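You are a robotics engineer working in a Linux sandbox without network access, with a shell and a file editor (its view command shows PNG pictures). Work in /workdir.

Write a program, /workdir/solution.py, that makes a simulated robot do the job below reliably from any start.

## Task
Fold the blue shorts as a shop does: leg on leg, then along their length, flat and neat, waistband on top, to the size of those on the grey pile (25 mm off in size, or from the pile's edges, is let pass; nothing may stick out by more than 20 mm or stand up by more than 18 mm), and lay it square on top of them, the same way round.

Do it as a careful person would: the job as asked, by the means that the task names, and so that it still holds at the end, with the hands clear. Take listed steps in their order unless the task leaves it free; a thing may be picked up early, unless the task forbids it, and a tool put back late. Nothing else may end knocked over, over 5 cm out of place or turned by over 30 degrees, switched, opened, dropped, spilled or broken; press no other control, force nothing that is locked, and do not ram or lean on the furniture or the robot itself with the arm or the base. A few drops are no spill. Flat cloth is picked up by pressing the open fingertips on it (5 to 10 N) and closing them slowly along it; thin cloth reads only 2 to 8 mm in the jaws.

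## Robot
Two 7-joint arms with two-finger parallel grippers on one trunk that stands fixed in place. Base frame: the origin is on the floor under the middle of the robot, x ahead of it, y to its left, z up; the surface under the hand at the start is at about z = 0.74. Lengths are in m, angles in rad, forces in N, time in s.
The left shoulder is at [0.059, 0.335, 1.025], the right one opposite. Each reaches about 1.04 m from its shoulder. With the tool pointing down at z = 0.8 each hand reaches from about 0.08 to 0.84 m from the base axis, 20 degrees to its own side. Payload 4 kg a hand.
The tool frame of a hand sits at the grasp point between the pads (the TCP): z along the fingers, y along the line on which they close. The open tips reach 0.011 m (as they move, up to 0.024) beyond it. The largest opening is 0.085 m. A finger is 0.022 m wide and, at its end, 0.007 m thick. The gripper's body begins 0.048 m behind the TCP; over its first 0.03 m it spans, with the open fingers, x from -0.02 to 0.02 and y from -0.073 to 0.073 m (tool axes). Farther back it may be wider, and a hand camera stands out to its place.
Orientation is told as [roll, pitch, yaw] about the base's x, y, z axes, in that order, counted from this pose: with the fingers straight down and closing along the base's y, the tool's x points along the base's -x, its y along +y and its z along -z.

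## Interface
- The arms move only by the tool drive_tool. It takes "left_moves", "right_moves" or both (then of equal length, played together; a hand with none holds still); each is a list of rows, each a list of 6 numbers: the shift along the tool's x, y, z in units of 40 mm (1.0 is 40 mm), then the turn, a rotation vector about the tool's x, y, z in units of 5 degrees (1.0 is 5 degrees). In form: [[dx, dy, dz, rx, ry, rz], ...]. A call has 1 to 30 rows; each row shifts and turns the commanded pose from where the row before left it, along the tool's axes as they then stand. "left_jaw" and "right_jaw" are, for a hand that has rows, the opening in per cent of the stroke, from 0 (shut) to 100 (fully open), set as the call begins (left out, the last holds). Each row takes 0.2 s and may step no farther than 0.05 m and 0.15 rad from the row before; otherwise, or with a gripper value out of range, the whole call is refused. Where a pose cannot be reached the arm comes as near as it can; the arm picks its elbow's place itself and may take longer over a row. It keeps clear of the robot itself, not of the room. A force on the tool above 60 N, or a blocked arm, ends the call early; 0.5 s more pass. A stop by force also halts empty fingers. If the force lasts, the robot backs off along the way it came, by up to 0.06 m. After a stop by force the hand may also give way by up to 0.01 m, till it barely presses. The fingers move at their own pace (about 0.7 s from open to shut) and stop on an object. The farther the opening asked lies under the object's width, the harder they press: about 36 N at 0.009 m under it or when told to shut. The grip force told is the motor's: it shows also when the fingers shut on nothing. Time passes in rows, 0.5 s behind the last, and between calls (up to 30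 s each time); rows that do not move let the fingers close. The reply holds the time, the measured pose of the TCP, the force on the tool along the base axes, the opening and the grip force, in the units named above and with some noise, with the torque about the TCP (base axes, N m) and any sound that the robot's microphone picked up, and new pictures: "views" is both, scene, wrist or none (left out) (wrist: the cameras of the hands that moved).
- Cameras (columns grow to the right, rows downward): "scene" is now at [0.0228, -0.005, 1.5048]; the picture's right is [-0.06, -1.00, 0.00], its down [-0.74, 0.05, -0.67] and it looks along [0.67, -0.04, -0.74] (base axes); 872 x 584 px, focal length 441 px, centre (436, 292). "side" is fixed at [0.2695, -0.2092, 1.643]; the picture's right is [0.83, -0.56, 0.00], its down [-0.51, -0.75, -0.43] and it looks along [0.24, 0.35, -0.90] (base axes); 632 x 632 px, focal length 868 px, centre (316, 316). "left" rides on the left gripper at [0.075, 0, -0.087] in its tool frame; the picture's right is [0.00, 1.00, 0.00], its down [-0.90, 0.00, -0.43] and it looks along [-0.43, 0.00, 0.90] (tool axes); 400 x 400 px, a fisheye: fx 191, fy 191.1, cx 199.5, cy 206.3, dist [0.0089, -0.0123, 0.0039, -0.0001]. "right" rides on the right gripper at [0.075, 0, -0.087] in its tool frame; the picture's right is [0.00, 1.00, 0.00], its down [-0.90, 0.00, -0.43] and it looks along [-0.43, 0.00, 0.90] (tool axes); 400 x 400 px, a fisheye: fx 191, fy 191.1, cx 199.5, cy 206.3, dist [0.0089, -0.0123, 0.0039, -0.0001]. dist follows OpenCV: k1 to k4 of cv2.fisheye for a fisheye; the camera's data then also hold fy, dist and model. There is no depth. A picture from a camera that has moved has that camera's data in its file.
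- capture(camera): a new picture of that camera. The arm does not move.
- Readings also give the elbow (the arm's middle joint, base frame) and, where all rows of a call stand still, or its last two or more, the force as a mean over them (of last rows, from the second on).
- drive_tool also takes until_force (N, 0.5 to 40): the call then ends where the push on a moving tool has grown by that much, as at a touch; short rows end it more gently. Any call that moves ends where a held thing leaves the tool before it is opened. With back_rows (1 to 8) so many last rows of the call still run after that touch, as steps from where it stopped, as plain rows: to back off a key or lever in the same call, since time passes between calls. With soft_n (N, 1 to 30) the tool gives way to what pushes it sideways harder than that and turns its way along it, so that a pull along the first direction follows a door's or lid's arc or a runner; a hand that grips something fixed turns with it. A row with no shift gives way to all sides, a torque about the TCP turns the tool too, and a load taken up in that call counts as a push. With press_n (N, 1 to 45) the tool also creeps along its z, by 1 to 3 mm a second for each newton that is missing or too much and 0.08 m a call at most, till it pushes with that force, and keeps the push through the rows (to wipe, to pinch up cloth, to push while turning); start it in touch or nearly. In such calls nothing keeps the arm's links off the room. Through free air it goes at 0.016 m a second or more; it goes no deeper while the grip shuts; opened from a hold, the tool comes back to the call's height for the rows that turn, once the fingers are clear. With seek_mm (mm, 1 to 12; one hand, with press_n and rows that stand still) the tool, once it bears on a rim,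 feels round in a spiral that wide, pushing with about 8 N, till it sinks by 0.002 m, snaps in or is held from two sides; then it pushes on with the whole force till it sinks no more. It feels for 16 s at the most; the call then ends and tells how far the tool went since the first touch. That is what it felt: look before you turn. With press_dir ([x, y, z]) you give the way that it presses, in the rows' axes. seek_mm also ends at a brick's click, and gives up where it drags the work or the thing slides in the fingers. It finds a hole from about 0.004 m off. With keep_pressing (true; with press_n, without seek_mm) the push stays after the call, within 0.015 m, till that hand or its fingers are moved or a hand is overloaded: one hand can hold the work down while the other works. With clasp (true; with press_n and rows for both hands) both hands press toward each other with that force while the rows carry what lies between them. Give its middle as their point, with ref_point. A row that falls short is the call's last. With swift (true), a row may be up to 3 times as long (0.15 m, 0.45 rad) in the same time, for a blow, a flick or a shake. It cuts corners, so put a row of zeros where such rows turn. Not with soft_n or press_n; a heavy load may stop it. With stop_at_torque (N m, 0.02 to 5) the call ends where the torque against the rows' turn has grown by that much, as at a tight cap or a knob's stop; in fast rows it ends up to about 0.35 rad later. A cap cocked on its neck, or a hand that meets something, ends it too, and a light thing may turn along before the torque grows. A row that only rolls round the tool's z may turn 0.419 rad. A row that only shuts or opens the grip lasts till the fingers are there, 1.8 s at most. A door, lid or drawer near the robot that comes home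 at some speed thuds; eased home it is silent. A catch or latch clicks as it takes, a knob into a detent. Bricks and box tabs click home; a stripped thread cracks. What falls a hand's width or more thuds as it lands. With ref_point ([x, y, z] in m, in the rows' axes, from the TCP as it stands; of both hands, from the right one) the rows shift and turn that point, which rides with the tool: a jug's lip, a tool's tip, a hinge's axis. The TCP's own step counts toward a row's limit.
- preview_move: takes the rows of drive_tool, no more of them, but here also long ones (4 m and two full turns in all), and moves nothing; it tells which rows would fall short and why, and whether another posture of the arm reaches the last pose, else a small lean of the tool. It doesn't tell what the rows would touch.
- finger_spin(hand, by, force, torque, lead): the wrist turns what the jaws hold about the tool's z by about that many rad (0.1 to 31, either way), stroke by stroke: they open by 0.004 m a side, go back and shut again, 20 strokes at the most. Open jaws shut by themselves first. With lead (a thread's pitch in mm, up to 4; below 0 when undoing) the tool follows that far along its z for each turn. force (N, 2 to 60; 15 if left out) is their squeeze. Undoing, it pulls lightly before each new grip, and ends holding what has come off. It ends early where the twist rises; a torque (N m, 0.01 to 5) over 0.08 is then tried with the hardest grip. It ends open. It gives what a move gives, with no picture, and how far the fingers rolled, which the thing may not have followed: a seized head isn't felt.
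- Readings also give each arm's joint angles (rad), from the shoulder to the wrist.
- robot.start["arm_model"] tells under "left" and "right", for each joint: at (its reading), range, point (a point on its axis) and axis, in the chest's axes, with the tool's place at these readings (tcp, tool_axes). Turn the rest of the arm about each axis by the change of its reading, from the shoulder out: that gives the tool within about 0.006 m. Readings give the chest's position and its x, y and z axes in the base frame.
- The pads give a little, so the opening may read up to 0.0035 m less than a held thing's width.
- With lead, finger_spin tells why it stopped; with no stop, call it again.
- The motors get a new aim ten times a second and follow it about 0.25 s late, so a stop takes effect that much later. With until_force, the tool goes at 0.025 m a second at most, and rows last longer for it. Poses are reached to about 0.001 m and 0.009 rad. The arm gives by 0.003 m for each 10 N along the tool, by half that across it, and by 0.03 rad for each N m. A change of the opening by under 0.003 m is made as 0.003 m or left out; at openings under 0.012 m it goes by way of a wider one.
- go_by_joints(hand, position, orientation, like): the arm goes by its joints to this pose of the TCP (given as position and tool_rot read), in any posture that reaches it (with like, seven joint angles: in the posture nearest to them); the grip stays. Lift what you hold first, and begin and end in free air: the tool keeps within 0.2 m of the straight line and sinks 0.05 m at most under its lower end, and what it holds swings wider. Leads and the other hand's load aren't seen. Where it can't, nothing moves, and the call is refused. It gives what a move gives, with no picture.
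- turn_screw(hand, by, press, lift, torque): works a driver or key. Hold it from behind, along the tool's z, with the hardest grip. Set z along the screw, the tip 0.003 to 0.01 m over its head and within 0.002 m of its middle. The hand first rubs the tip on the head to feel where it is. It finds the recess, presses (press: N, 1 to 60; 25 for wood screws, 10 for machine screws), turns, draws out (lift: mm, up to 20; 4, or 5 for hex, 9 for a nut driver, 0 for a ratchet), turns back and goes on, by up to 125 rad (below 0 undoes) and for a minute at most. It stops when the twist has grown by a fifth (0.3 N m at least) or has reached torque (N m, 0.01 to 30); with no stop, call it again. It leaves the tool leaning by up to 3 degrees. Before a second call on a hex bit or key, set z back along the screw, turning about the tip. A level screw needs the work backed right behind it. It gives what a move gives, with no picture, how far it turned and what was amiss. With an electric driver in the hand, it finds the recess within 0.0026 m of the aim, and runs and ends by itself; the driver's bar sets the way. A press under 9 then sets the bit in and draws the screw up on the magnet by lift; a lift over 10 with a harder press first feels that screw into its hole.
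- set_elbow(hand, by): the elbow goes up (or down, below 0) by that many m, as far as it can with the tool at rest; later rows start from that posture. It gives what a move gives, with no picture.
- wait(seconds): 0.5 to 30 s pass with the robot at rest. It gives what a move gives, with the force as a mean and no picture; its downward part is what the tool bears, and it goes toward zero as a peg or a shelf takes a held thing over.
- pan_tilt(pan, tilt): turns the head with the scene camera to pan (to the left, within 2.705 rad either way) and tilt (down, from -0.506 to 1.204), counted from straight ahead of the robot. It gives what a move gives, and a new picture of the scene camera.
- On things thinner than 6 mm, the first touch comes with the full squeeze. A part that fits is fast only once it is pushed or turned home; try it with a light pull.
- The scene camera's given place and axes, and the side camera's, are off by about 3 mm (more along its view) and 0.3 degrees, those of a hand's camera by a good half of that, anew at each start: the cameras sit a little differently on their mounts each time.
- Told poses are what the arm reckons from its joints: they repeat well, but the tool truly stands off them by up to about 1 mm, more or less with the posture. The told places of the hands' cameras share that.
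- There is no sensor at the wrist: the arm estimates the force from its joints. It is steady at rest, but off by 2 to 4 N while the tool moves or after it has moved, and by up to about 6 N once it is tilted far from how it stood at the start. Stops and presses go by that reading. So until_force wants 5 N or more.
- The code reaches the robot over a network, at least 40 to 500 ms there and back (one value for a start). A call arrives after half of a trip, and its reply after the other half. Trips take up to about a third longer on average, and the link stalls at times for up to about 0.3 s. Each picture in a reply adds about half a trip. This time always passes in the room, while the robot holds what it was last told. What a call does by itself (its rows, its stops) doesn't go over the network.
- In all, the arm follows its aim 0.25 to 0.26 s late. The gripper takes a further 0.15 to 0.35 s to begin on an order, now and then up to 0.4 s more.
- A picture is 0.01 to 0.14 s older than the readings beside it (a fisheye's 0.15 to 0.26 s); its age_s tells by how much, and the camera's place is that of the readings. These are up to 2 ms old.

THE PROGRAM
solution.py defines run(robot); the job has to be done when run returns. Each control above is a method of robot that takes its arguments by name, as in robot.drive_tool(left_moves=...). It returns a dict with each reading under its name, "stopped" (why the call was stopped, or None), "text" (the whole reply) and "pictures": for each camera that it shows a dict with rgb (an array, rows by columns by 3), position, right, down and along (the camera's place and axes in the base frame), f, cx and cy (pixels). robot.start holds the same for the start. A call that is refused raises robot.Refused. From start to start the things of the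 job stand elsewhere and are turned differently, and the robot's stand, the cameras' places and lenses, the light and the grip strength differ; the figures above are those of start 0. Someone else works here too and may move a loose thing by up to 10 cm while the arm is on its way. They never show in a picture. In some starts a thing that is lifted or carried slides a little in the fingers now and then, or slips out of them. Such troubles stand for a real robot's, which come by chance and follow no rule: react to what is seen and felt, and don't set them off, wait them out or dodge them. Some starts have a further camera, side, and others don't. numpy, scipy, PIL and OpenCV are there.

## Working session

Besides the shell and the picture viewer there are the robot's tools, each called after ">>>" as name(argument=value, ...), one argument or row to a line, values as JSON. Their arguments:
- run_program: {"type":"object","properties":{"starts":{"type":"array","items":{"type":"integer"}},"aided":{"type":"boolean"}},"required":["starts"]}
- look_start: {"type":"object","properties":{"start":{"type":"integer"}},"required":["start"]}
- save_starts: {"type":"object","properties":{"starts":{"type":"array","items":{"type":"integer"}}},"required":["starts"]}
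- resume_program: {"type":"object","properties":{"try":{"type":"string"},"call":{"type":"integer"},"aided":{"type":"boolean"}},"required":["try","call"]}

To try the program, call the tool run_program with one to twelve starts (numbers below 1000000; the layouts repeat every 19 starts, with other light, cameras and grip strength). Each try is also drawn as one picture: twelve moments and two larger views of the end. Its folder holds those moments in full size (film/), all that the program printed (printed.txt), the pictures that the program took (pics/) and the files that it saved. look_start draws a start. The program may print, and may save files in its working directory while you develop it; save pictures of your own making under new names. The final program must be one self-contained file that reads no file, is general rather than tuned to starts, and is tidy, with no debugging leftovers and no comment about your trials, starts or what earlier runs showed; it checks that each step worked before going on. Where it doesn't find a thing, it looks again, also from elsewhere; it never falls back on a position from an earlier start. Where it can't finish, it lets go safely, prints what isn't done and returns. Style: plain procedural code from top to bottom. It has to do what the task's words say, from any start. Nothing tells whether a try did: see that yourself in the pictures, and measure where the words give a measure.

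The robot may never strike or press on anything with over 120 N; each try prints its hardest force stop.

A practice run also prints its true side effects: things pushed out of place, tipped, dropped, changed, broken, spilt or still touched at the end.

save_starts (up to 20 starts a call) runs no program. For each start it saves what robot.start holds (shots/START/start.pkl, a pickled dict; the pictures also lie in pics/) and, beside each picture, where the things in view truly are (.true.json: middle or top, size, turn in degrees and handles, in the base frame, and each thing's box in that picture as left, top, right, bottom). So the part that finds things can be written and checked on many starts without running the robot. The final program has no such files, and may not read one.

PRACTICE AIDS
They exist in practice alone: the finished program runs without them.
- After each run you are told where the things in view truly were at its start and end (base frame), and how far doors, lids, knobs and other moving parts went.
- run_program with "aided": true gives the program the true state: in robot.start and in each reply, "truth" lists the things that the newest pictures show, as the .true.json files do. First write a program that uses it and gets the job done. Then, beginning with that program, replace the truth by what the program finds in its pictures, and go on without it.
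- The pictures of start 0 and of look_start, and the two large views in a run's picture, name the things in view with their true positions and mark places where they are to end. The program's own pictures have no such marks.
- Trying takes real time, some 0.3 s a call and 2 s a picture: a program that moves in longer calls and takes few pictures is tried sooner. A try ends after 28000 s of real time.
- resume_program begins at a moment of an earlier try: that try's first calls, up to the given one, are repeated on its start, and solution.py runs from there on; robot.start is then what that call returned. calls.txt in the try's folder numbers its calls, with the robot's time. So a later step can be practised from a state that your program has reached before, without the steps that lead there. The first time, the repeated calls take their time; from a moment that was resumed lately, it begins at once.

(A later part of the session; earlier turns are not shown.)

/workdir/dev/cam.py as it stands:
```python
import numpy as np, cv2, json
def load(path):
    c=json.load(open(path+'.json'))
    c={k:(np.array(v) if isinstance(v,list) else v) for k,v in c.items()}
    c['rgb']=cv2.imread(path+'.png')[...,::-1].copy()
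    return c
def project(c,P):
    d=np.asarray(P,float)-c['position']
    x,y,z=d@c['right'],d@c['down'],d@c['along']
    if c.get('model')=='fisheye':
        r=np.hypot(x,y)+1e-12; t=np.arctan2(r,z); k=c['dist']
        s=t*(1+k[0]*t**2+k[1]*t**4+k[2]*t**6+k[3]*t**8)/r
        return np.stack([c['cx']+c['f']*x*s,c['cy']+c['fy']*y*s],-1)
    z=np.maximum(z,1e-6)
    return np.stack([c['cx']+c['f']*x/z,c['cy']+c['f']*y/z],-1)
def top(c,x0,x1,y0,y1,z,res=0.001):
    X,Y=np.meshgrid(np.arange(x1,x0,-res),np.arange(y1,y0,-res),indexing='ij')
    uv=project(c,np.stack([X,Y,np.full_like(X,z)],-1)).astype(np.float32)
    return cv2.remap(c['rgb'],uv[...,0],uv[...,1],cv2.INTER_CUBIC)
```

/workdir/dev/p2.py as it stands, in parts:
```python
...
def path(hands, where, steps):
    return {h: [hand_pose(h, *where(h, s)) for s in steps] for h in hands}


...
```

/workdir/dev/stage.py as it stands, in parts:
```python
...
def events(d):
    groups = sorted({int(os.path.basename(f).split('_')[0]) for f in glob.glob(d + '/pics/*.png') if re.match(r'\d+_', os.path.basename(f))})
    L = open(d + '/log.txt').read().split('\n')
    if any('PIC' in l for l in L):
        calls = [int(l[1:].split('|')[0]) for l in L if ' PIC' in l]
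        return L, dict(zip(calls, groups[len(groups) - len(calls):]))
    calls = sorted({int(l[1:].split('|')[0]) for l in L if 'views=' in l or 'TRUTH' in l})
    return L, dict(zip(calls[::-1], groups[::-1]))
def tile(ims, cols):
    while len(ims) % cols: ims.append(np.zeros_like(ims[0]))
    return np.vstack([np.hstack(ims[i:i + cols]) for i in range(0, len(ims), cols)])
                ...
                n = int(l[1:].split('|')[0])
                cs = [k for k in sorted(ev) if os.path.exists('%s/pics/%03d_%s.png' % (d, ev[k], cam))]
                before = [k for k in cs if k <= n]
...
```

View /workdir/dev/v.png

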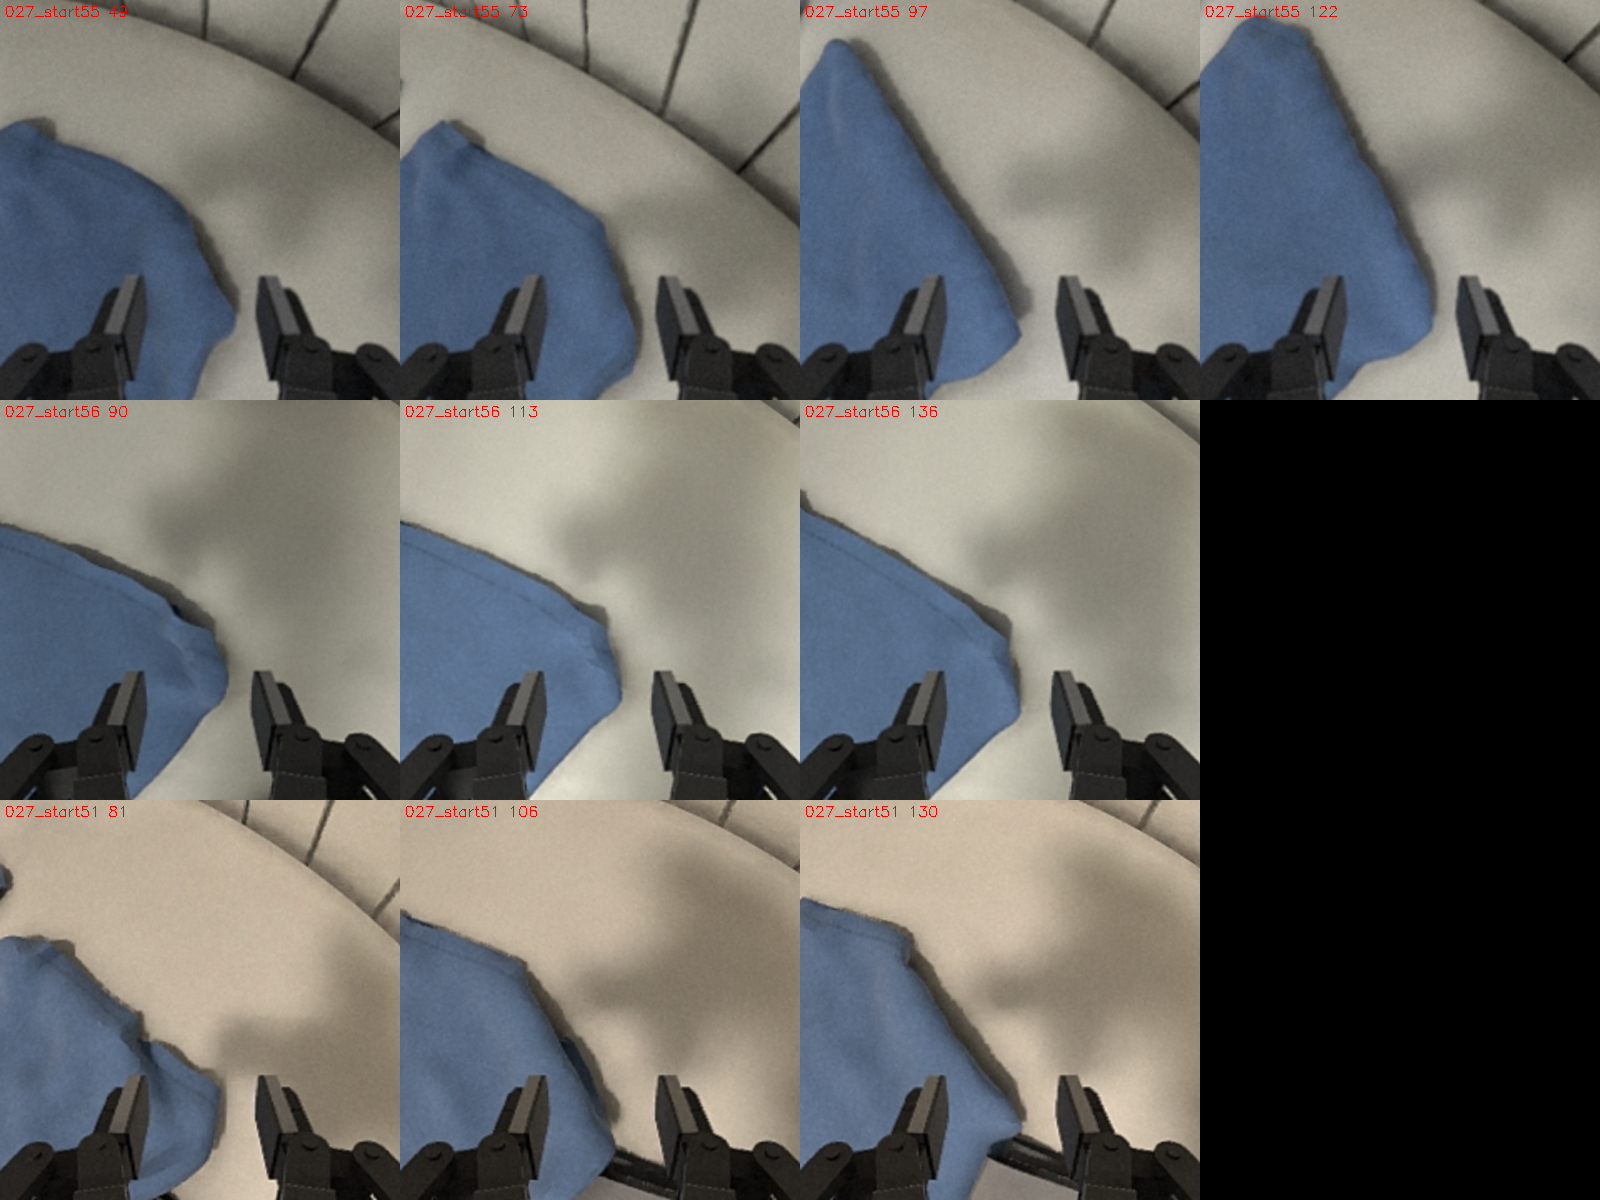

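```bash
cd /workdir; ls runs/027_start55/film; python3 - <<'EOF'
import re,glob,os
for d in sorted(glob.glob('runs/02[3-7]_start*')):
    if not os.path.exists(d+'/log.txt'): continue
    L=open(d+'/log.txt').read().split('\n')
    fr=sorted(os.listdir(d+'/film'))
    prev=None
    for l in L:
        m=re.match(r'\[(\d+)\|\s*([\d.]+)\|',l)
        if not m: continue
        if 'drive' in l:
            t=float(m.group(2))
            if re.search(r'drive (19|2\d) swift',l) and "'l'" in l and "'r'" in l and prev and re.search(r', 1\.[12]\d*, ',prev[1]):
                for f in fr:
                    k=re.search(r'(\d+\.?\d*)s',f)
                    if k and prev[0]-1.5<float(k.group(1))<t: print(d,f,prev[0],t)
            prev=(t,l)
EOF
sed -n 65,83p runs/027_start55/log.txt | cut -c1-260
```

```text
00_0s.png
01_20s.png
02_40s.png
03_58s.png
04_79s.png
05_103s.png
06_136s.png
07_167s.png
08_200s.png
09_248s.png
10_297s.png
11_356s.png
[37|107.4| 688] pinch ('left', [0.819, 0.567], [0.805, 0.547]) ('right', [0.813, 0.226], [0.8, 0.206])
[38|109.5| 693]   drive 3   ('l', [0.799, 0.545, 0.77, 0.407, -0.384, -0.756], [0.8, -0.1, 1.5], 0.04, [-0.7, -1.2, 1.1]) ('r', [0.791, 0.205, 0.769, 0.531, 0.543, 0.797], [1.7, 2.7, -1.9], 0.04, [0.4, -0.7, -0.1])
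[39|110.9| 703]   drive 2 press_n=7  ('l', [0.802, 0.546, 0.768, 0.412, -0.386, -0.753], [0.3, 1.5, 3.2], 0.04, [-0.7, -1.2, 1.1]) ('r', [0.796, 0.208, 0.767, 0.538, 0.544, 0.798], [0.2, 2.6, 0.2], 0.04, [0.4, -0.7, -0.1])
[40|113.8| 723]   drive 1 press_n=7 left_ja=0 right_j=0  ('l', [0.804, 0.544, 0.769, 0.415, -0.379, -0.753], [-1.3, 1.0, 6.7], 0.0025, [-0.7, -1.2, 1.1]) ('r', [0.802, 0.213, 0.767, 0.54, 0.55, 0.795], [0.1, 0.9, 6.5], 0.0025, [0.4, -0.8, -0.0])
[41|118.3| 757]   drive 17 swift=True  ('l', [0.818, 0.479, 1.227, 0.766, 0.146, -1.549], [1.0, 0.8, -0.9], 0.0025, [-0.5, -1.1, 1.4]) ('r', [0.82, 0.184, 1.208, 0.987, 0.661, 1.568], [1.9, 2.4, -4.1], 0.0025, [0.4, -0.8, 0.5])
[42|119.9| 769]   drive 3   ('l', [0.818, 0.494, 1.227, 0.763, 0.16, -1.549], [0.9, -3.1, -0.9], 0.0025, [-0.5, -1.1, 1.5]) ('r', [0.819, 0.165, 1.219, 0.977, 0.643, 1.57], [1.0, 7.7, -4.6], 0.0025, [0.4, -0.8, 0.6])
[43|124.9| 813]   drive 16 swift=True  ('l', [0.405, 0.494, 0.784, 0.0, 0.0, -2.344], [1.4, -3.6, -0.3], 0.0025, [-1.2, -1.2, 1.7]) ('r', [0.408, 0.174, 0.784, 0.0, 0.0, 2.345], [0.8, 6.2, -0.5], 0.0025, [0.6, -0.9, 0.9])
[44|127.6| 833]   drive 1 left_ja=47 right_j=47  ('l', [0.405, 0.494, 0.784, 0.0, 0.0, -2.344], [0.9, 0.8, -0.5], 0.0403, [-1.2, -1.2, 1.7]) ('r', [0.408, 0.174, 0.784, 0.0, 0.0, 2.345], [1.2, 1.1, 1.7], 0.0403, [0.6, -0.9, 0.9])
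[45|129.8| 846]   drive 5   ('l', [0.379, 0.536, 0.874, 0.0, 0.0, -2.344], [0.2, -0.2, -1.0], 0.0403, [-1.4, -1.4, 2.0]) ('r', [0.383, 0.13, 0.874, 0.0, 0.0, 2.345], [-0.9, 2.8, 0.4], 0.0403, [0.5, -0.9, 0.9])
[46|132.9| 850]   drive 10 swift=True  ('l', [0.38, 0.57, 1.08, 0.0, 0.0, 0.0], [0.5, 0.7, -1.6], 0.0403, [-1.3, -0.9, 0.4]) ('r', [0.38, -0.57, 1.08, 0.0, 0.0, 0.0], [-1.1, 1.2, 0.0], 0.0403, [-1.1, -0.6, 0.5])
[47|135.9| 854] posture right [0.38, -0.57, 1.08, -0.002, 0.003, 0.0] [-1.457, 0.466, -1.264, 1.478, 0.442, 1.518, 0.202]
[48|135.9| 856] PIC
[48|135.9| 856]    TRUTH 0.77 0.9 [[0.839, 0.615, 0.744], [0.769, 0.079, 0.741], [0.384, 0.137, 0.758], [0.401, 0.498, 0.748]] [0.392, 0.32, 0.748] [[0.853, 0.612, 0.744], [0.395, 0.506, 0.75], [0.384, 0.137, 0.758], [0.794, 0.043, 0.757]]
[48|135.9| 856] STATE 0 1 0.219 [0.389, 0.341, -0.037] 0.966 0.34
[48|135.9| 856] leg 1 [0.453, 0.298] [0.464, 0.057] 0.247 0.295
[48|135.9| 856] leg -1 [0.422, 0.273] [0.45, 0.054] 0.412 0.403
[49|140.2| 861] PIC
[49|140.2| 861]    TRUTH 0.77 0.9 [[0.839, 0.615, 0.744], [0.769, 0.079, 0.741], [0.384, 0.137, 0.758], [0.401, 0.498, 0.748]] [0.392, 0.32, 0.748] [[0.853, 0.612, 0.744], [0.395, 0.506, 0.75], [0.384, 0.137, 0.758], [0.794, 0.043, 0.757]]
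[49|140.2| 861]   drive 10 views=wrist left_ja=53 right_j=53 swift=True  ('l', [0.835, 0.613, 0.854, 0.647, -0.317, -0.456], [0.8, -0.4, -1.1], 0.0456, [-0.8, -1.0, 1.0]) ('r', [0.792, 0.068, 0.854, 0.423, 0.227, 0.492], [1.0, 2.3, -2.4], 0.0451, [0.3, -0.8, -
```

```bash
cd /workdir; PX=290 COLS=6 HALF=0.36 python3 dev/pick.py 027_39:35:s:t 027_39:47:s:t 027_39:59:s:t 027_49:45:s:t 027_49:58:s:t 027_49:70:s:t 027_52:55:s:t 027_52:67:s:t 027_52:79:s:t 027_56:35:s:t 027_56:47:s:t 027_56:59:s:t 027_50:54:s:t 027_50:66:s:t 027_50:78:s:t 027_50:107:s:t 027_51:56:s:t 027_43:45:s:t 027_41:45:s:t 027_41:57:s:t 027_41:70:s:t 027_41:83:s:t 027_41:95:s:t 027_41:107:s:t 027_41:136:s:t 027_41:148:s:t 027_41:158:s:t 027_54:73:s:t 027_54:102:s:t 027_50:130:s:t; grep -h " tip " runs/027_start{39,49,52,56,50,51,41,53,54,55,43}/log.txt | cut -c1-60 | tr '\n' ' '
```

```text
[13| 41.4| 224] tip [0.501, 0.05] 0.356 [23| 66.8| 476] tip [0.526, -0.171] 0.577 [66|168.9|1330] tip [0.529, -0.147] 0.554 [13| 42.0| 195] tip [0.588, 0.093] 0.293 [23| 69.3| 470] tip [0.581, -0.095] 0.48 [33| 94.0| 689] tip [0.522, -0.095] 0.48 [77|200.3|1549] tip [0.527, -0.183] 0.567 [13| 36.2| 226] tip [0.63, 0.163] 0.283 [23| 57.5| 455] tip [0.562, 0.11] 0.337 [33| 80.4| 669] tip [0.61, 0.035] 0.409 [43|101.6| 834] tip [0.641, -0.021] 0.467 [86|197.3|1669] tip [0.547, -0.123] 0.569 [13| 34.7| 225] tip [0.568, 0.075] 0.356 [23| 57.1| 431] tip [0.566, -0.157] 0.587 [66|145.6|1227] tip [0.627, -0.133] 0.569 [13| 38.9| 193] tip [0.549, -0.033] 0.362 [32| 79.3| 528] tip [0.465, -0.161] 0.497 [42|104.0| 723] tip [0.506, -0.228] 0.559 [85|201.0|1491] tip [0.555, -0.195] 0.524 [95|220.5|1660] tip [0.485, -0.197] 0.53 [13| 36.8| 229] tip [0.471, 0.521] 0.3 [23| 62.8| 511] tip [0.63, 0.433] 0.406 [33| 87.4| 741] tip [0.532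, 0.415] 0.405 [43|107.7| 910] tip [0.599, 0.361] 0.468 [13| 37.4| 190] tip [0.499, -0.04] 0.324 [23| 58.0| 391] tip [0.399, -0.178] 0.469 [33| 77.9| 574] tip [0.513, -0.346] 0.63 [114|256.0|2002] tip [0.314, -0.202] 0.514 [124|276.0|2205] tip [0.489, -0.232] 0.516 [13| 36.0| 230] tip [0.551, 0.171] 0.296 [23| 56.0| 448] tip [0.556, 0.129] 0.339 [33| 75.2| 656] tip [0.535, 0.039] 0.425 [43| 93.8| 807] tip [0.473, -0.098] 0.562 [13| 37.0| 224] tip [0.508, 0.114] 0.274 [23| 58.7| 460] tip [0.356, 0.186] 0.245 [33| 79.5| 650] tip [0.548, -0.216] 0.605 [80|180.2|1321] tip [0.524, -0.174] 0.561 [13| 40.0| 192] tip [0.499, 0.518] 0.322 [23| 67.5| 442] tip [0.59, 0.26] 0.59 [23| 58.4| 330] tip [0.485, -0.151] 0.487 [33| 78.4| 498] tip [0.549, -0.207] 0.538 
```

View /workdir/dev/v.png

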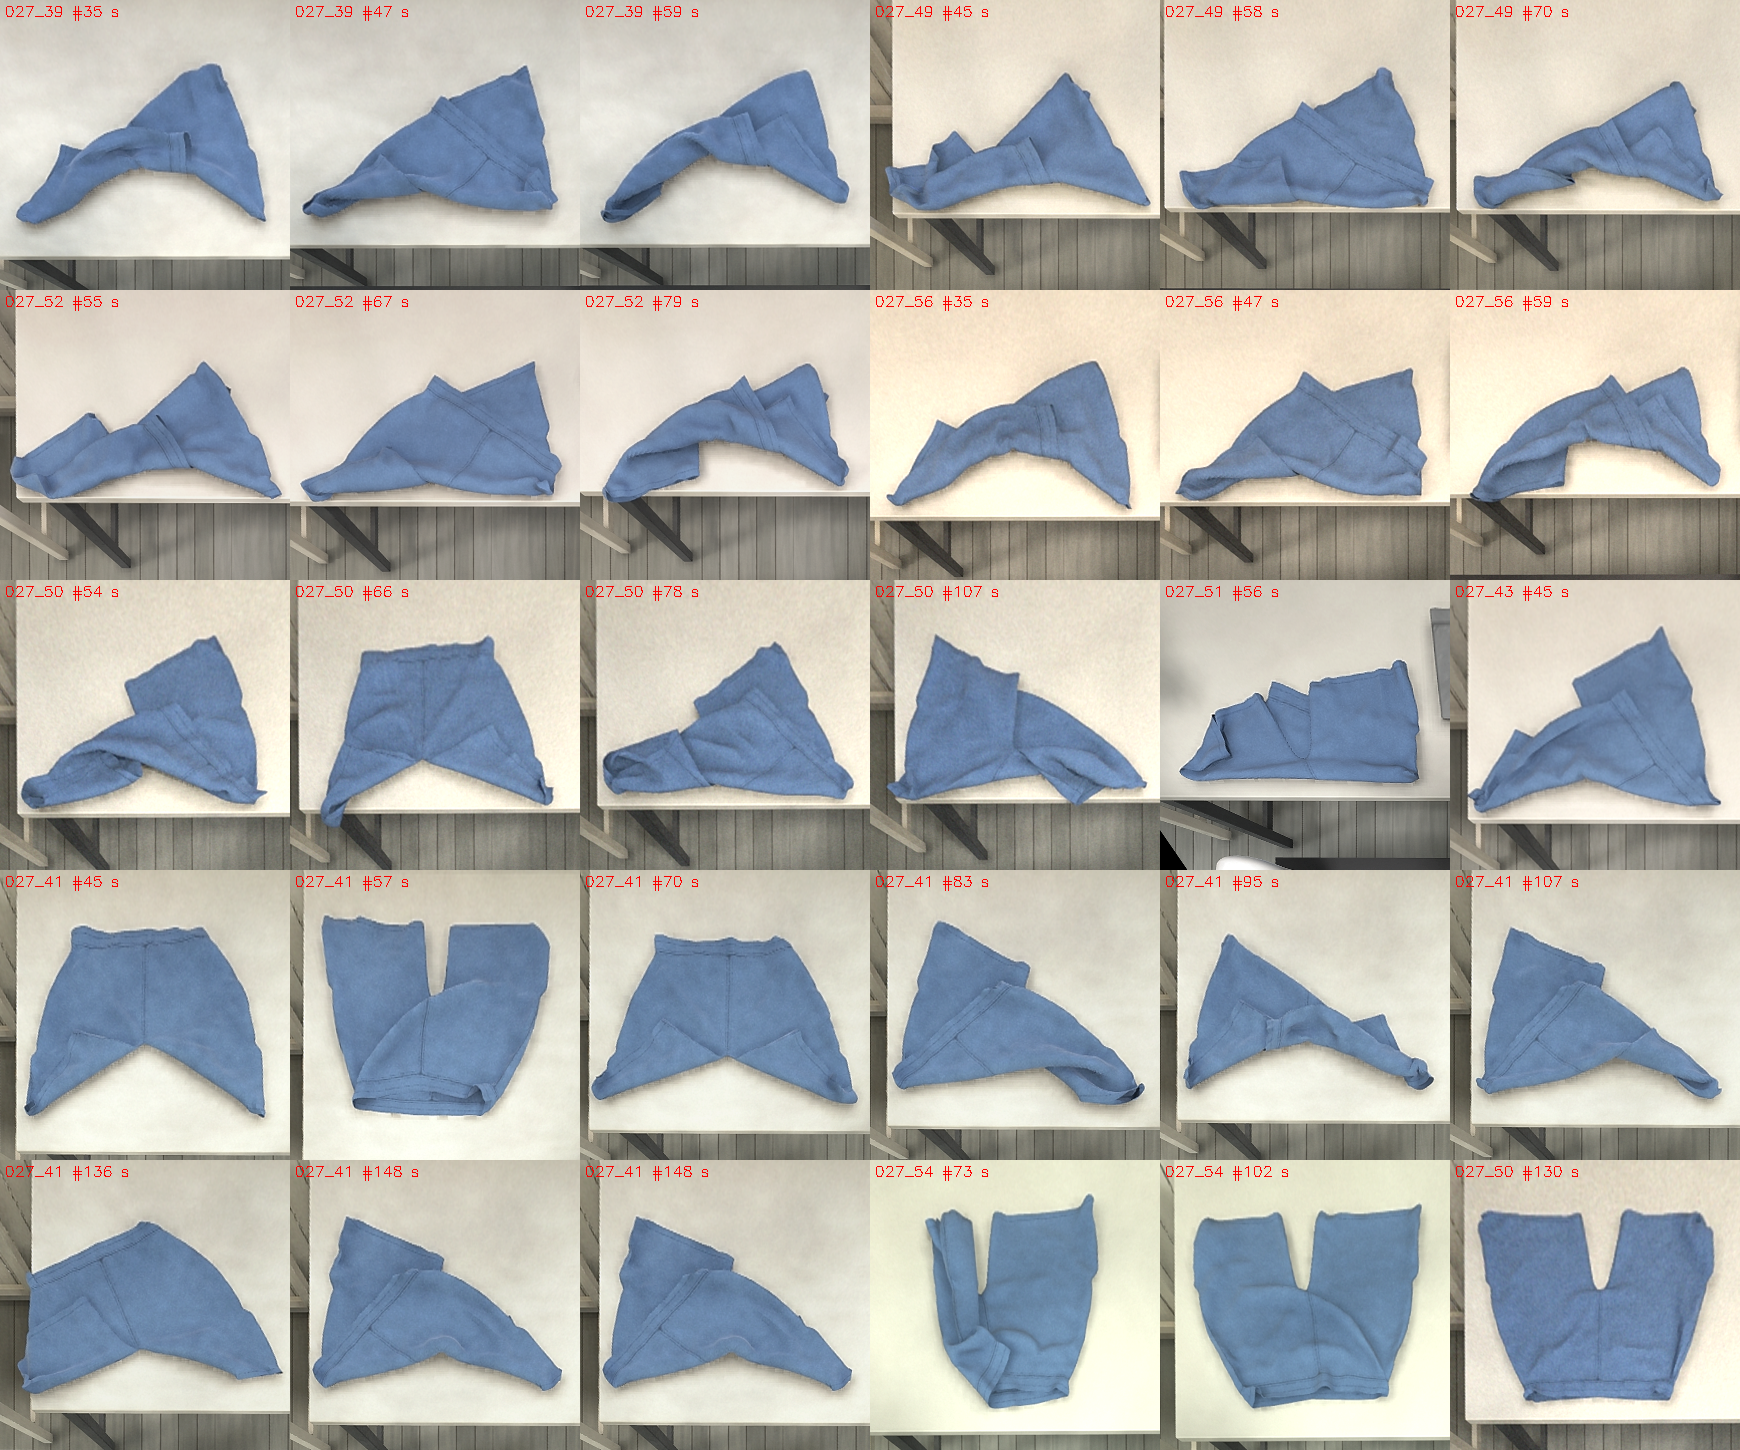

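```bash
cd /workdir; cat > dev/wr.py <<'EOF'
"""wr.py RUN_START:CALL:CAM ...: the middle of wrist pictures"""
import sys,os,glob,numpy as np,cv2
sys.path.insert(0,'/workdir/dev')
from stage import *
ims=[]; px=int(os.environ.get('PX',340))
for a in sys.argv[1:]:
    r,n,cam=a.split(':'); d='runs/'+r.replace('_','_start'); L,ev=events(d); cam={'l':'left','r':'right'}[cam]
    k=max(k for k in ev if k<=int(n) and os.path.exists('%s/pics/%03d_%s.png'%(d,ev[k],cam)))
    im=cv2.imread('%s/pics/%03d_%s.png'%(d,ev[k],cam))[90:290,100:300]
    im=cv2.resize(im,(px,px),interpolation=cv2.INTER_CUBIC); im=np.clip(im*(170/np.percentile(im[...,0],60)),0,255).astype(np.uint8)
    cv2.putText(im,'%s %d %s'%(r,k,cam[0]),(4,16),0,.5,(0,0,255),1); ims.append(im)
cv2.imwrite('dev/v.png',tile(ims,int(os.environ.get('COLS',5))))
EOF
grep -h "pinch\|TRUTH" runs/027_start41/log.txt | cut -c1-170 | sed -n 1,22p; python3 dev/wr.py 027_41:7:l 027_41:17:l 027_41:27:l 027_41:34:r 027_41:46:r 027_41:46:l 027_41:71:l 027_41:137:l 027_54:46:r 027_54:46:l 027_54:58:r 027_54:74:l 027_54:81:r 027_54:93:r 027_54:93:l 027_54:116:r 027_54:116:l 027_54:141:l 027_54:141:r 027_52:122:r
```

```text
[0|  0.0|   0]    TRUTH 0.829 0.2 [[0.457, -0.162, 0.748], [0.444, -0.278, 0.741], [0.602, -0.248, 0.742], [0.502, -0.13, 0.745]] [0.608, -0.142, 0.742] [[0.465, -0.105, 
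[3| 17.0|  27]    TRUTH 0.829 0.2 [[0.457, -0.162, 0.748], [0.444, -0.278, 0.741], [0.602, -0.248, 0.742], [0.502, -0.13, 0.745]] [0.608, -0.142, 0.742] [[0.465, -0.105, 
[4| 18.6|  31]    TRUTH 0.829 0.2 [[0.457, -0.162, 0.748], [0.444, -0.278, 0.741], [0.602, -0.248, 0.742], [0.502, -0.13, 0.745]] [0.608, -0.142, 0.742] [[0.465, -0.105, 
[5| 18.6|  33]    TRUTH 0.829 0.2 [[0.457, -0.162, 0.748], [0.444, -0.278, 0.741], [0.602, -0.248, 0.742], [0.502, -0.13, 0.745]] [0.608, -0.142, 0.742] [[0.465, -0.105, 
[6| 18.6|  36]    TRUTH 0.829 0.2 [[0.457, -0.162, 0.748], [0.444, -0.278, 0.741], [0.602, -0.248, 0.742], [0.502, -0.13, 0.745]] [0.608, -0.142, 0.742] [[0.465, -0.105, 
[7| 24.1|  43]    TRUTH 0.829 0.2 [[0.457, -0.162, 0.748], [0.444, -0.278, 0.741], [0.602, -0.248, 0.742], [0.502, -0.13, 0.745]] [0.608, -0.142, 0.742] [[0.465, -0.105, 
[7| 24.1|  43] pinch ('left', [0.41, -0.29], [0.407, -0.28])
[13| 37.4| 190]    TRUTH 0.961 0.25 [[0.408, 0.022, 0.741], [0.517, 0.316, 0.752], [0.548, -0.036, 0.75], [0.471, 0.008, 0.745]] [0.556, 0.092, 0.742] [[0.44, 0.298, 0.94
[17| 43.1| 227]    TRUTH 0.812 0.26 [[0.408, 0.022, 0.741], [0.521, 0.298, 0.76], [0.55, -0.035, 0.75], [0.471, 0.007, 0.745]] [0.556, 0.091, 0.742] [[0.526, 0.298, 0.746
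[17| 43.1| 227] pinch ('left', [0.499, -0.04], [0.503, -0.05])
[23| 58.0| 391]    TRUTH 0.95 0.3 [[0.512, 0.016, 0.741], [0.391, -0.178, 0.742], [0.541, 0.105, 0.742], [0.457, 0.269, 0.918]] [0.479, 0.276, 0.751] [[0.453, 0.299, 0.93
[27| 64.1| 439]    TRUTH 0.83 0.29 [[0.511, 0.013, 0.741], [0.391, -0.178, 0.742], [0.542, 0.104, 0.742], [0.453, 0.144, 0.775]] [0.471, 0.279, 0.742] [[0.437, 0.264, 0.7
[27| 64.1| 439] pinch ('left', [0.399, -0.178], [0.398, -0.188])
[33| 77.9| 573]    TRUTH 0.946 0.41 [[0.508, -0.354, 0.748], [0.495, 0.282, 0.93], [0.518, 0.069, 0.749], [0.372, -0.213, 0.741]] [0.495, -0.107, 0.744] [[0.492, 0.288, 0
[34| 80.3| 593]    TRUTH 0.946 0.41 [[0.508, -0.354, 0.748], [0.495, 0.282, 0.93], [0.518, 0.069, 0.749], [0.372, -0.213, 0.741]] [0.495, -0.108, 0.744] [[0.492, 0.288, 0
[34| 80.3| 593] pinch ('right', [0.513, -0.346], [0.507, -0.348])
[45|102.8| 756]    TRUTH 0.776 0.74 [[0.346, -0.269, 0.751], [0.368, 0.311, 0.767], [0.794, 0.208, 0.754], [0.784, -0.109, 0.741]] [0.815, 0.027, 0.747] [[0.794, 0.208, 0
[46|105.9| 761]    TRUTH 0.776 0.74 [[0.346, -0.269, 0.751], [0.368, 0.311, 0.767], [0.794, 0.208, 0.754], [0.784, -0.109, 0.741]] [0.815, 0.027, 0.747] [[0.794, 0.208, 0
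[46|105.9| 761] pinch ('left', [0.815, 0.203], [0.79, 0.206]) ('right', [0.81, -0.118], [0.807, -0.117])
[57|128.1| 918]    TRUTH 0.776 0.9 [[0.811, -0.213, 0.741], [0.874, 0.285, 0.741], [0.406, 0.218, 0.757], [0.423, -0.097, 0.771]] [0.388, 0.032, 0.742] [[0.403, 0.217, 0.
[58|131.1| 922]    TRUTH 0.776 0.9 [[0.811, -0.213, 0.741], [0.874, 0.285, 0.741], [0.406, 0.218, 0.757], [0.423, -0.097, 0.771]] [0.388, 0.032, 0.742] [[0.403, 0.217, 0.
[58|131.1| 922] pinch ('left', [0.874, 0.291], [0.876, 0.293]) ('right', [0.839, -0.243], [0.848, -0.229])
```

View /workdir/dev/v.png

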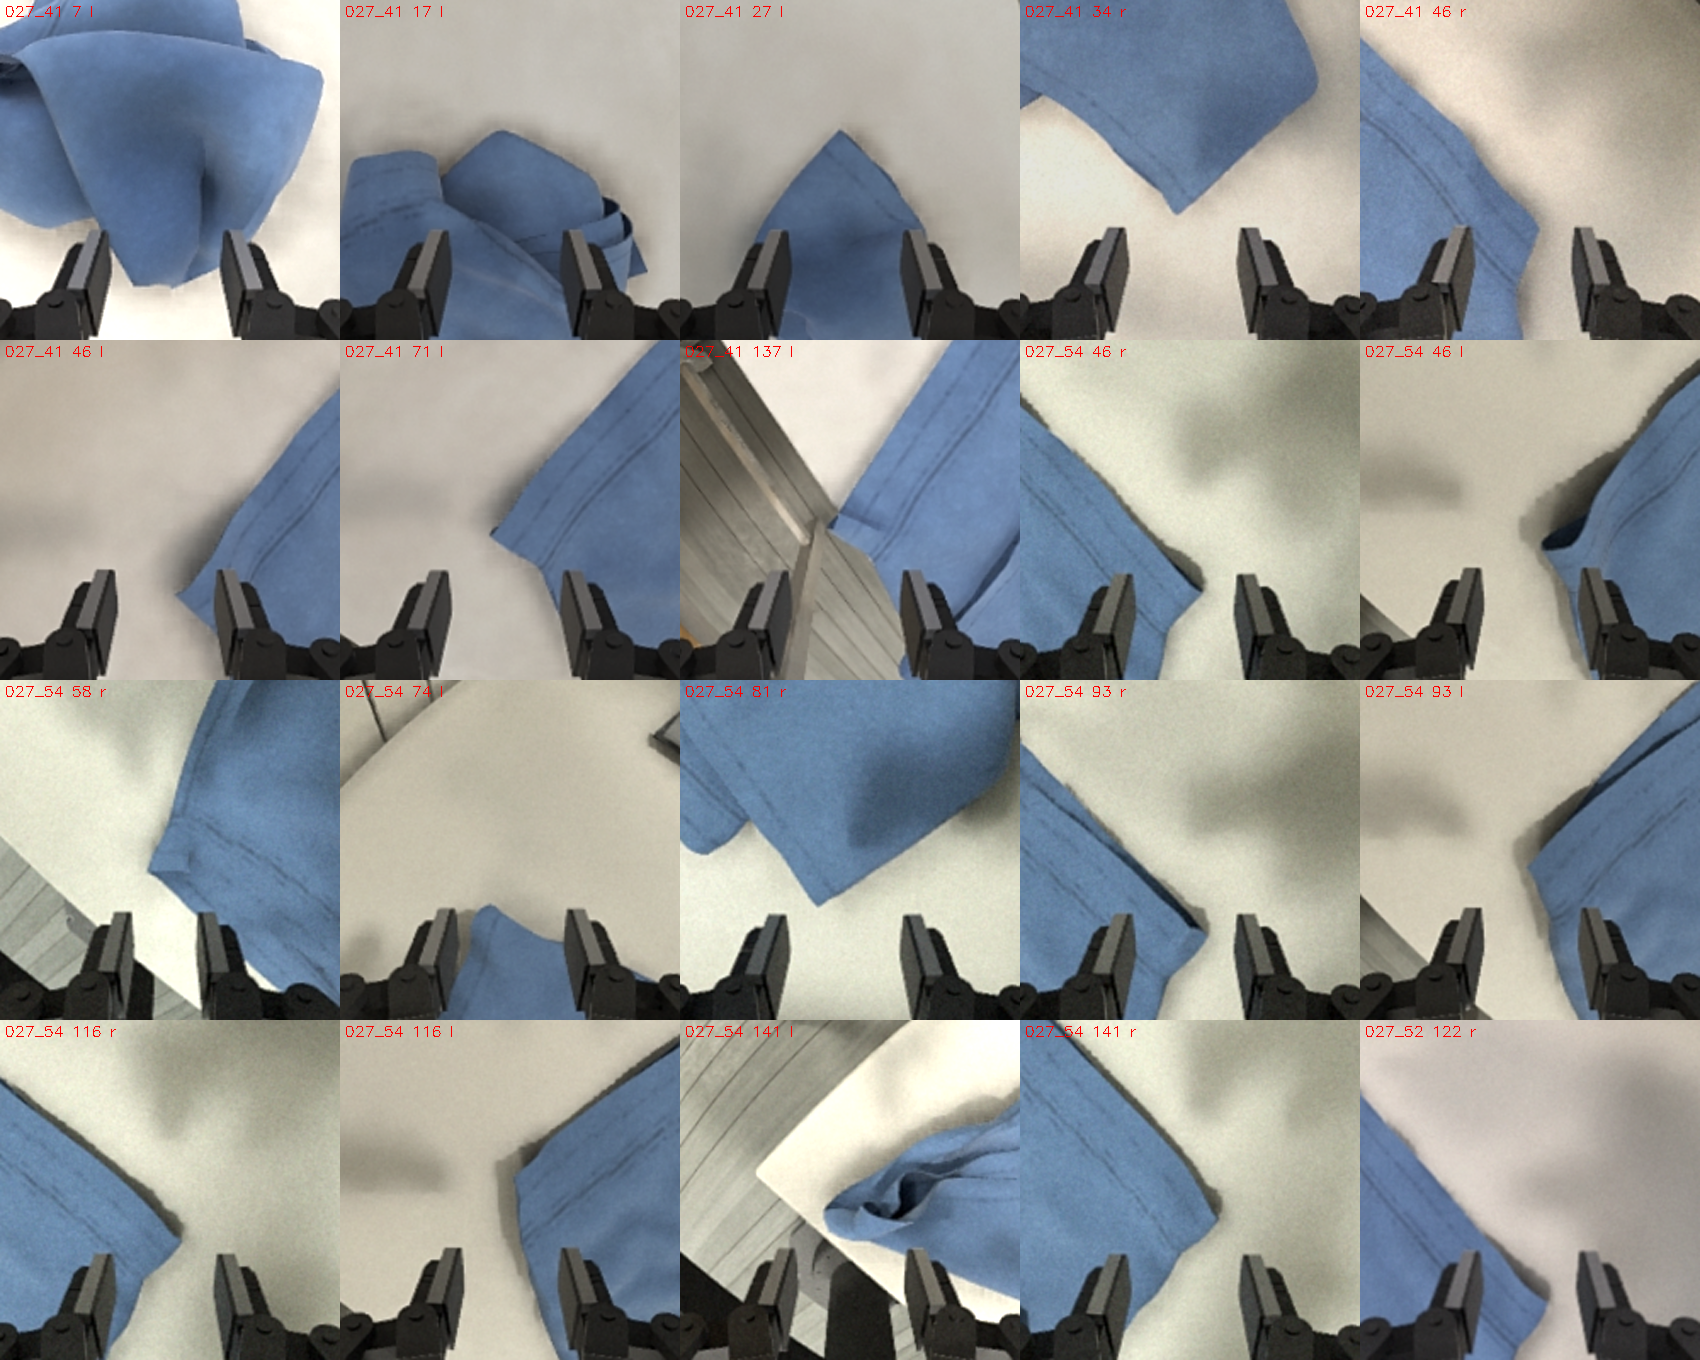

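```bash
cd /workdir; cat > dev/t_lays.py <<'EOF'
import re,sys,glob,ast,numpy as np
for d in sorted(sum([glob.glob('/workdir/runs/%s_start*'%r) for r in sys.argv[1:]],[])):
    L=open(d+'/log.txt').read().split('\n'); prev=None; T=None; grips=[]; pin=None; hang=''
    for i,l in enumerate(L):
        if 'TRUTH' in l: T=np.array(ast.literal_eval(l[l.index('[['):l.index(']]')+2]))
        if '] pinch' in l: pin=l; Tp=T
        if 'HANG' in l: hang=l.split('HANG')[1]
        if re.search(r'press_n=7 (left_ja|right_j)=0',l): grips=re.findall(r'\], (0\.0\d*), \[',l)
        if 'STATE' in l:
            m=re.search(r'STATE (\d) (\d+) ([\d.]+) (\[.*\]) ([\d.]+) ([\d.]+)',l); cur=(int(m.group(2)),float(m.group(3)),ast.literal_eval(m.group(4)),float(m.group(5)),float(m.group(6)))
            if prev and cur[0]==prev[0]+1 and np.cos(prev[2][2])<0 and np.cos(cur[2][2])>0:
                at=[ast.literal_eval(x) for x in re.findall(r"\], (\[[^\]]*\])\)",pin)]
                err=[min(np.linalg.norm(Tp[2:,:2]-a,axis=1)) for a in at]
                legs=[re.findall(r'-?\d+\.\d+',x.split('leg')[1]) for x in L[i+1:i+3] if ' leg ' in x]
                legs=['x%.2f w%.3f f%.2f %.2f'%(float(g[0]),float(g[1])-float(g[3]),float(g[4]),float(g[5])) for g in legs]
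                print(d[14:].replace('start',''),'A %.3f %.2f b%.2f'%(prev[1],prev[3],prev[4]),'err',np.round(np.array(err)*1000).astype(int),'grip',[round(float(g)*1000,1) for g in grips],'-> %.3f %.3f b%.2f'%(cur[1],cur[3],cur[4]),legs,hang)
            prev=cur
EOF
python3 dev/t_lays.py 024 027
```

```text
024_22 A 0.183 1.00 b0.31 err [3 2] grip [2.7, 2.7] -> 0.220 0.997 b0.34 ['x0.44 w0.212 f0.47 0.32'] 
024_23 A 0.170 0.98 b0.35 err [6 3] grip [3.2, 3.2] -> 0.225 0.997 b0.37 ['x0.48 w0.245 f0.29 0.29', 'x0.47 w0.249 f0.30 0.30'] 
024_25 A 0.161 0.99 b0.36 err [2 5] grip [2.0, 3.3] -> 0.221 0.998 b0.35 ['x0.47 w0.219 f0.30 0.29', 'x0.45 w0.245 f0.35 0.33'] 
024_26 A 0.166 1.00 b0.32 err [4 5] grip [3.3, 2.6] -> 0.209 0.998 b0.32 ['x0.47 w0.166 f0.31 0.31'] 
024_27 A 0.183 0.98 b0.34 err [1 0] grip [2.7, 7.7] -> 0.225 0.989 b0.37 ['x0.47 w0.243 f0.29 0.30', 'x0.45 w0.228 f0.38 0.28'] 
024_28 A 0.169 1.00 b0.30 err [1 3] grip [2.8, 1.8] -> 0.217 0.991 b0.34 ['x0.46 w0.246 f0.26 0.32', 'x0.41 w0.245 f0.34 0.29'] 
024_29 A 0.163 0.92 b0.29 err [2 6] grip [4.4, 3.9] -> 0.205 0.935 b0.35 [] 
024_30 A 0.166 0.98 b0.28 err [2 4] grip [2.0, 2.9] -> 0.231 0.989 b0.35 ['x0.48 w0.242 f0.36 0.35', 'x0.47 w0.248 f0.33 0.32'] 
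024_35 A 0.170 0.99 b0.34 err [5 4] grip [5.7, 2.7] -> 0.224 0.993 b0.39 ['x0.48 w0.235 f0.27 0.33', 'x0.47 w0.239 f0.26 0.33'] 
027_39 A 0.163 1.00 b0.40 err [2 7] grip [2.9, 2.9] -> 0.222 0.997 b0.34 ['x0.48 w0.223 f0.31 0.30', 'x0.46 w0.241 f0.32 0.31'] 
027_41 A 0.176 0.96 b0.41 err [ 4 24] grip [2.0, 2.9] -> 0.215 0.897 b0.47 [] 
027_43 A 0.162 1.00 b0.30 err [8 5] grip [2.7, 2.4] -> 0.217 0.995 b0.37 ['x0.48 w0.218 f0.23 0.31', 'x0.42 w0.234 f0.42 0.31'] 
027_43 A 0.165 0.98 b0.34 err [14  3] grip [3.6, 3.3] -> 0.222 0.997 b0.36 ['x0.48 w0.230 f0.23 0.30', 'x0.47 w0.243 f0.30 0.33'] 
027_49 A 0.166 1.00 b0.27 err [7 3] grip [2.9, 2.9] -> 0.219 0.997 b0.36 ['x0.48 w0.240 f0.25 0.28', 'x0.45 w0.224 f0.36 0.29'] 
027_50 A 0.169 0.99 b0.28 err [3 5] grip [2.4, 2.4] -> 0.212 0.999 b0.35 ['x0.46 w0.233 f0.36 0.32', 'x0.45 w0.183 f0.39 0.32'] 
027_51 A 0.154 0.96 b0.34 err [4 6] grip [2.7, 2.7] -> 0.215 0.989 b0.35 ['x0.48 w0.233 f0.24 0.36', 'x0.45 w0.222 f0.39 0.43'] 
027_51 A 0.168 0.99 b0.29 err [10  7] grip [6.5, 2.7] -> 0.216 0.995 b0.38 ['x0.47 w0.246 f0.27 0.40', 'x0.41 w0.233 f0.38 0.32'] 
027_51 A 0.159 0.95 b0.35 err [5 3] grip [4.2, 2.7] -> 0.218 0.997 b0.42 ['x0.49 w0.244 f0.23 0.31', 'x0.39 w0.232 f0.39 0.31'] 
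027_52 A 0.177 0.98 b0.33 err [5 3] grip [2.9, 2.9] -> 0.227 0.990 b0.37 ['x0.45 w0.227 f0.42 0.36', 'x0.49 w0.239 f0.18 0.29'] 
027_52 A 0.172 0.99 b0.34 err [9 9] grip [3.5, 2.9] -> 0.228 0.984 b0.41 ['x0.49 w0.231 f0.31 0.36', 'x0.47 w0.244 f0.32 0.29'] 
027_53 A 0.167 0.85 b0.34 err [2 1] grip [2.4, 2.8] -> 0.225 0.996 b0.36 ['x0.47 w0.246 f0.24 0.32', 'x0.48 w0.240 f0.32 0.36'] 
027_54 A 0.173 1.00 b0.35 err [7 4] grip [3.2, 2.4] -> 0.226 0.990 b0.39 ['x0.48 w0.230 f0.28 0.37', 'x0.49 w0.239 f0.16 0.30'] 
027_54 A 0.177 1.00 b0.38 err [21  8] grip [2.8, 2.4] -> 0.214 0.994 b0.42 ['x0.46 w0.189 f0.39 0.31', 'x0.46 w0.245 f0.22 0.31'] 
027_54 A 0.164 1.00 b0.42 err [24  7] grip [3.6, 2.8] -> 0.215 0.987 b0.45 ['x0.46 w0.192 f0.40 0.30', 'x0.44 w0.238 f0.41 0.30'] 
027_55 A 0.184 0.99 b0.39 err [6 4] grip [2.5, 2.5] -> 0.219 0.966 b0.34 ['x0.45 w0.241 f0.25 0.29', 'x0.42 w0.219 f0.41 0.40'] 
027_55 A 0.163 0.95 b0.31 err [13  1] grip [2.8, 2.8] -> 0.225 0.990 b0.35 ['x0.46 w0.250 f0.30 0.32', 'x0.42 w0.226 f0.45 0.35'] 
027_55 A 0.160 0.88 b0.34 err [8 2] grip [2.8, 1.7] -> 0.211 0.994 b0.36 ['x0.46 w0.235 f0.33 0.31', 'x0.36 w0.247 f0.35 0.27'] 
027_55 A 0.151 0.79 b0.32 err [12  6] grip [3.1, 2.5] -> 0.215 0.991 b0.38 ['x0.46 w0.239 f0.38 0.30', 'x0.35 w0.237 f0.45 0.35'] 
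027_56 A 0.127 0.87 b0.35 err [5 2] grip [2.7, 3.0] -> 0.215 0.999 b0.37 ['x0.45 w0.235 f0.28 0.27', 'x0.44 w0.232 f0.39 0.27'] 
027_56 A 0.162 1.00 b0.34 err [6 5] grip [3.0, 2.7] -> 0.218 0.998 b0.40 ['x0.47 w0.236 f0.36 0.28', 'x0.43 w0.238 f0.41 0.30'] 
027_56 A 0.163 1.00 b0.32 err [9 5] grip [3.4, 2.7] -> 0.220 0.997 b0.39 ['x0.47 w0.233 f0.38 0.31', 'x0.44 w0.235 f0.46 0.28'] 
```

```bash
cd /workdir; PX=340 COLS=5 HALF=0.22 Z=0.785 python3 dev/pick.py 027_39:128:r:t 027_43:130:r:t 027_49:151:r:t 027_52:173:r:t 027_53:105:r:t 027_39:127:s 027_43:129:s 027_49:150:s 027_52:172:s 027_53:104:s 027_39:112:l:t 027_43:114:l:t 027_49:123:l:t 027_52:156:l:t 027_53:89:l:t 027_39:99:s 027_43:101:s 027_49:110:s 027_52:143:s 027_53:76:s
```

```text
(no output)
```

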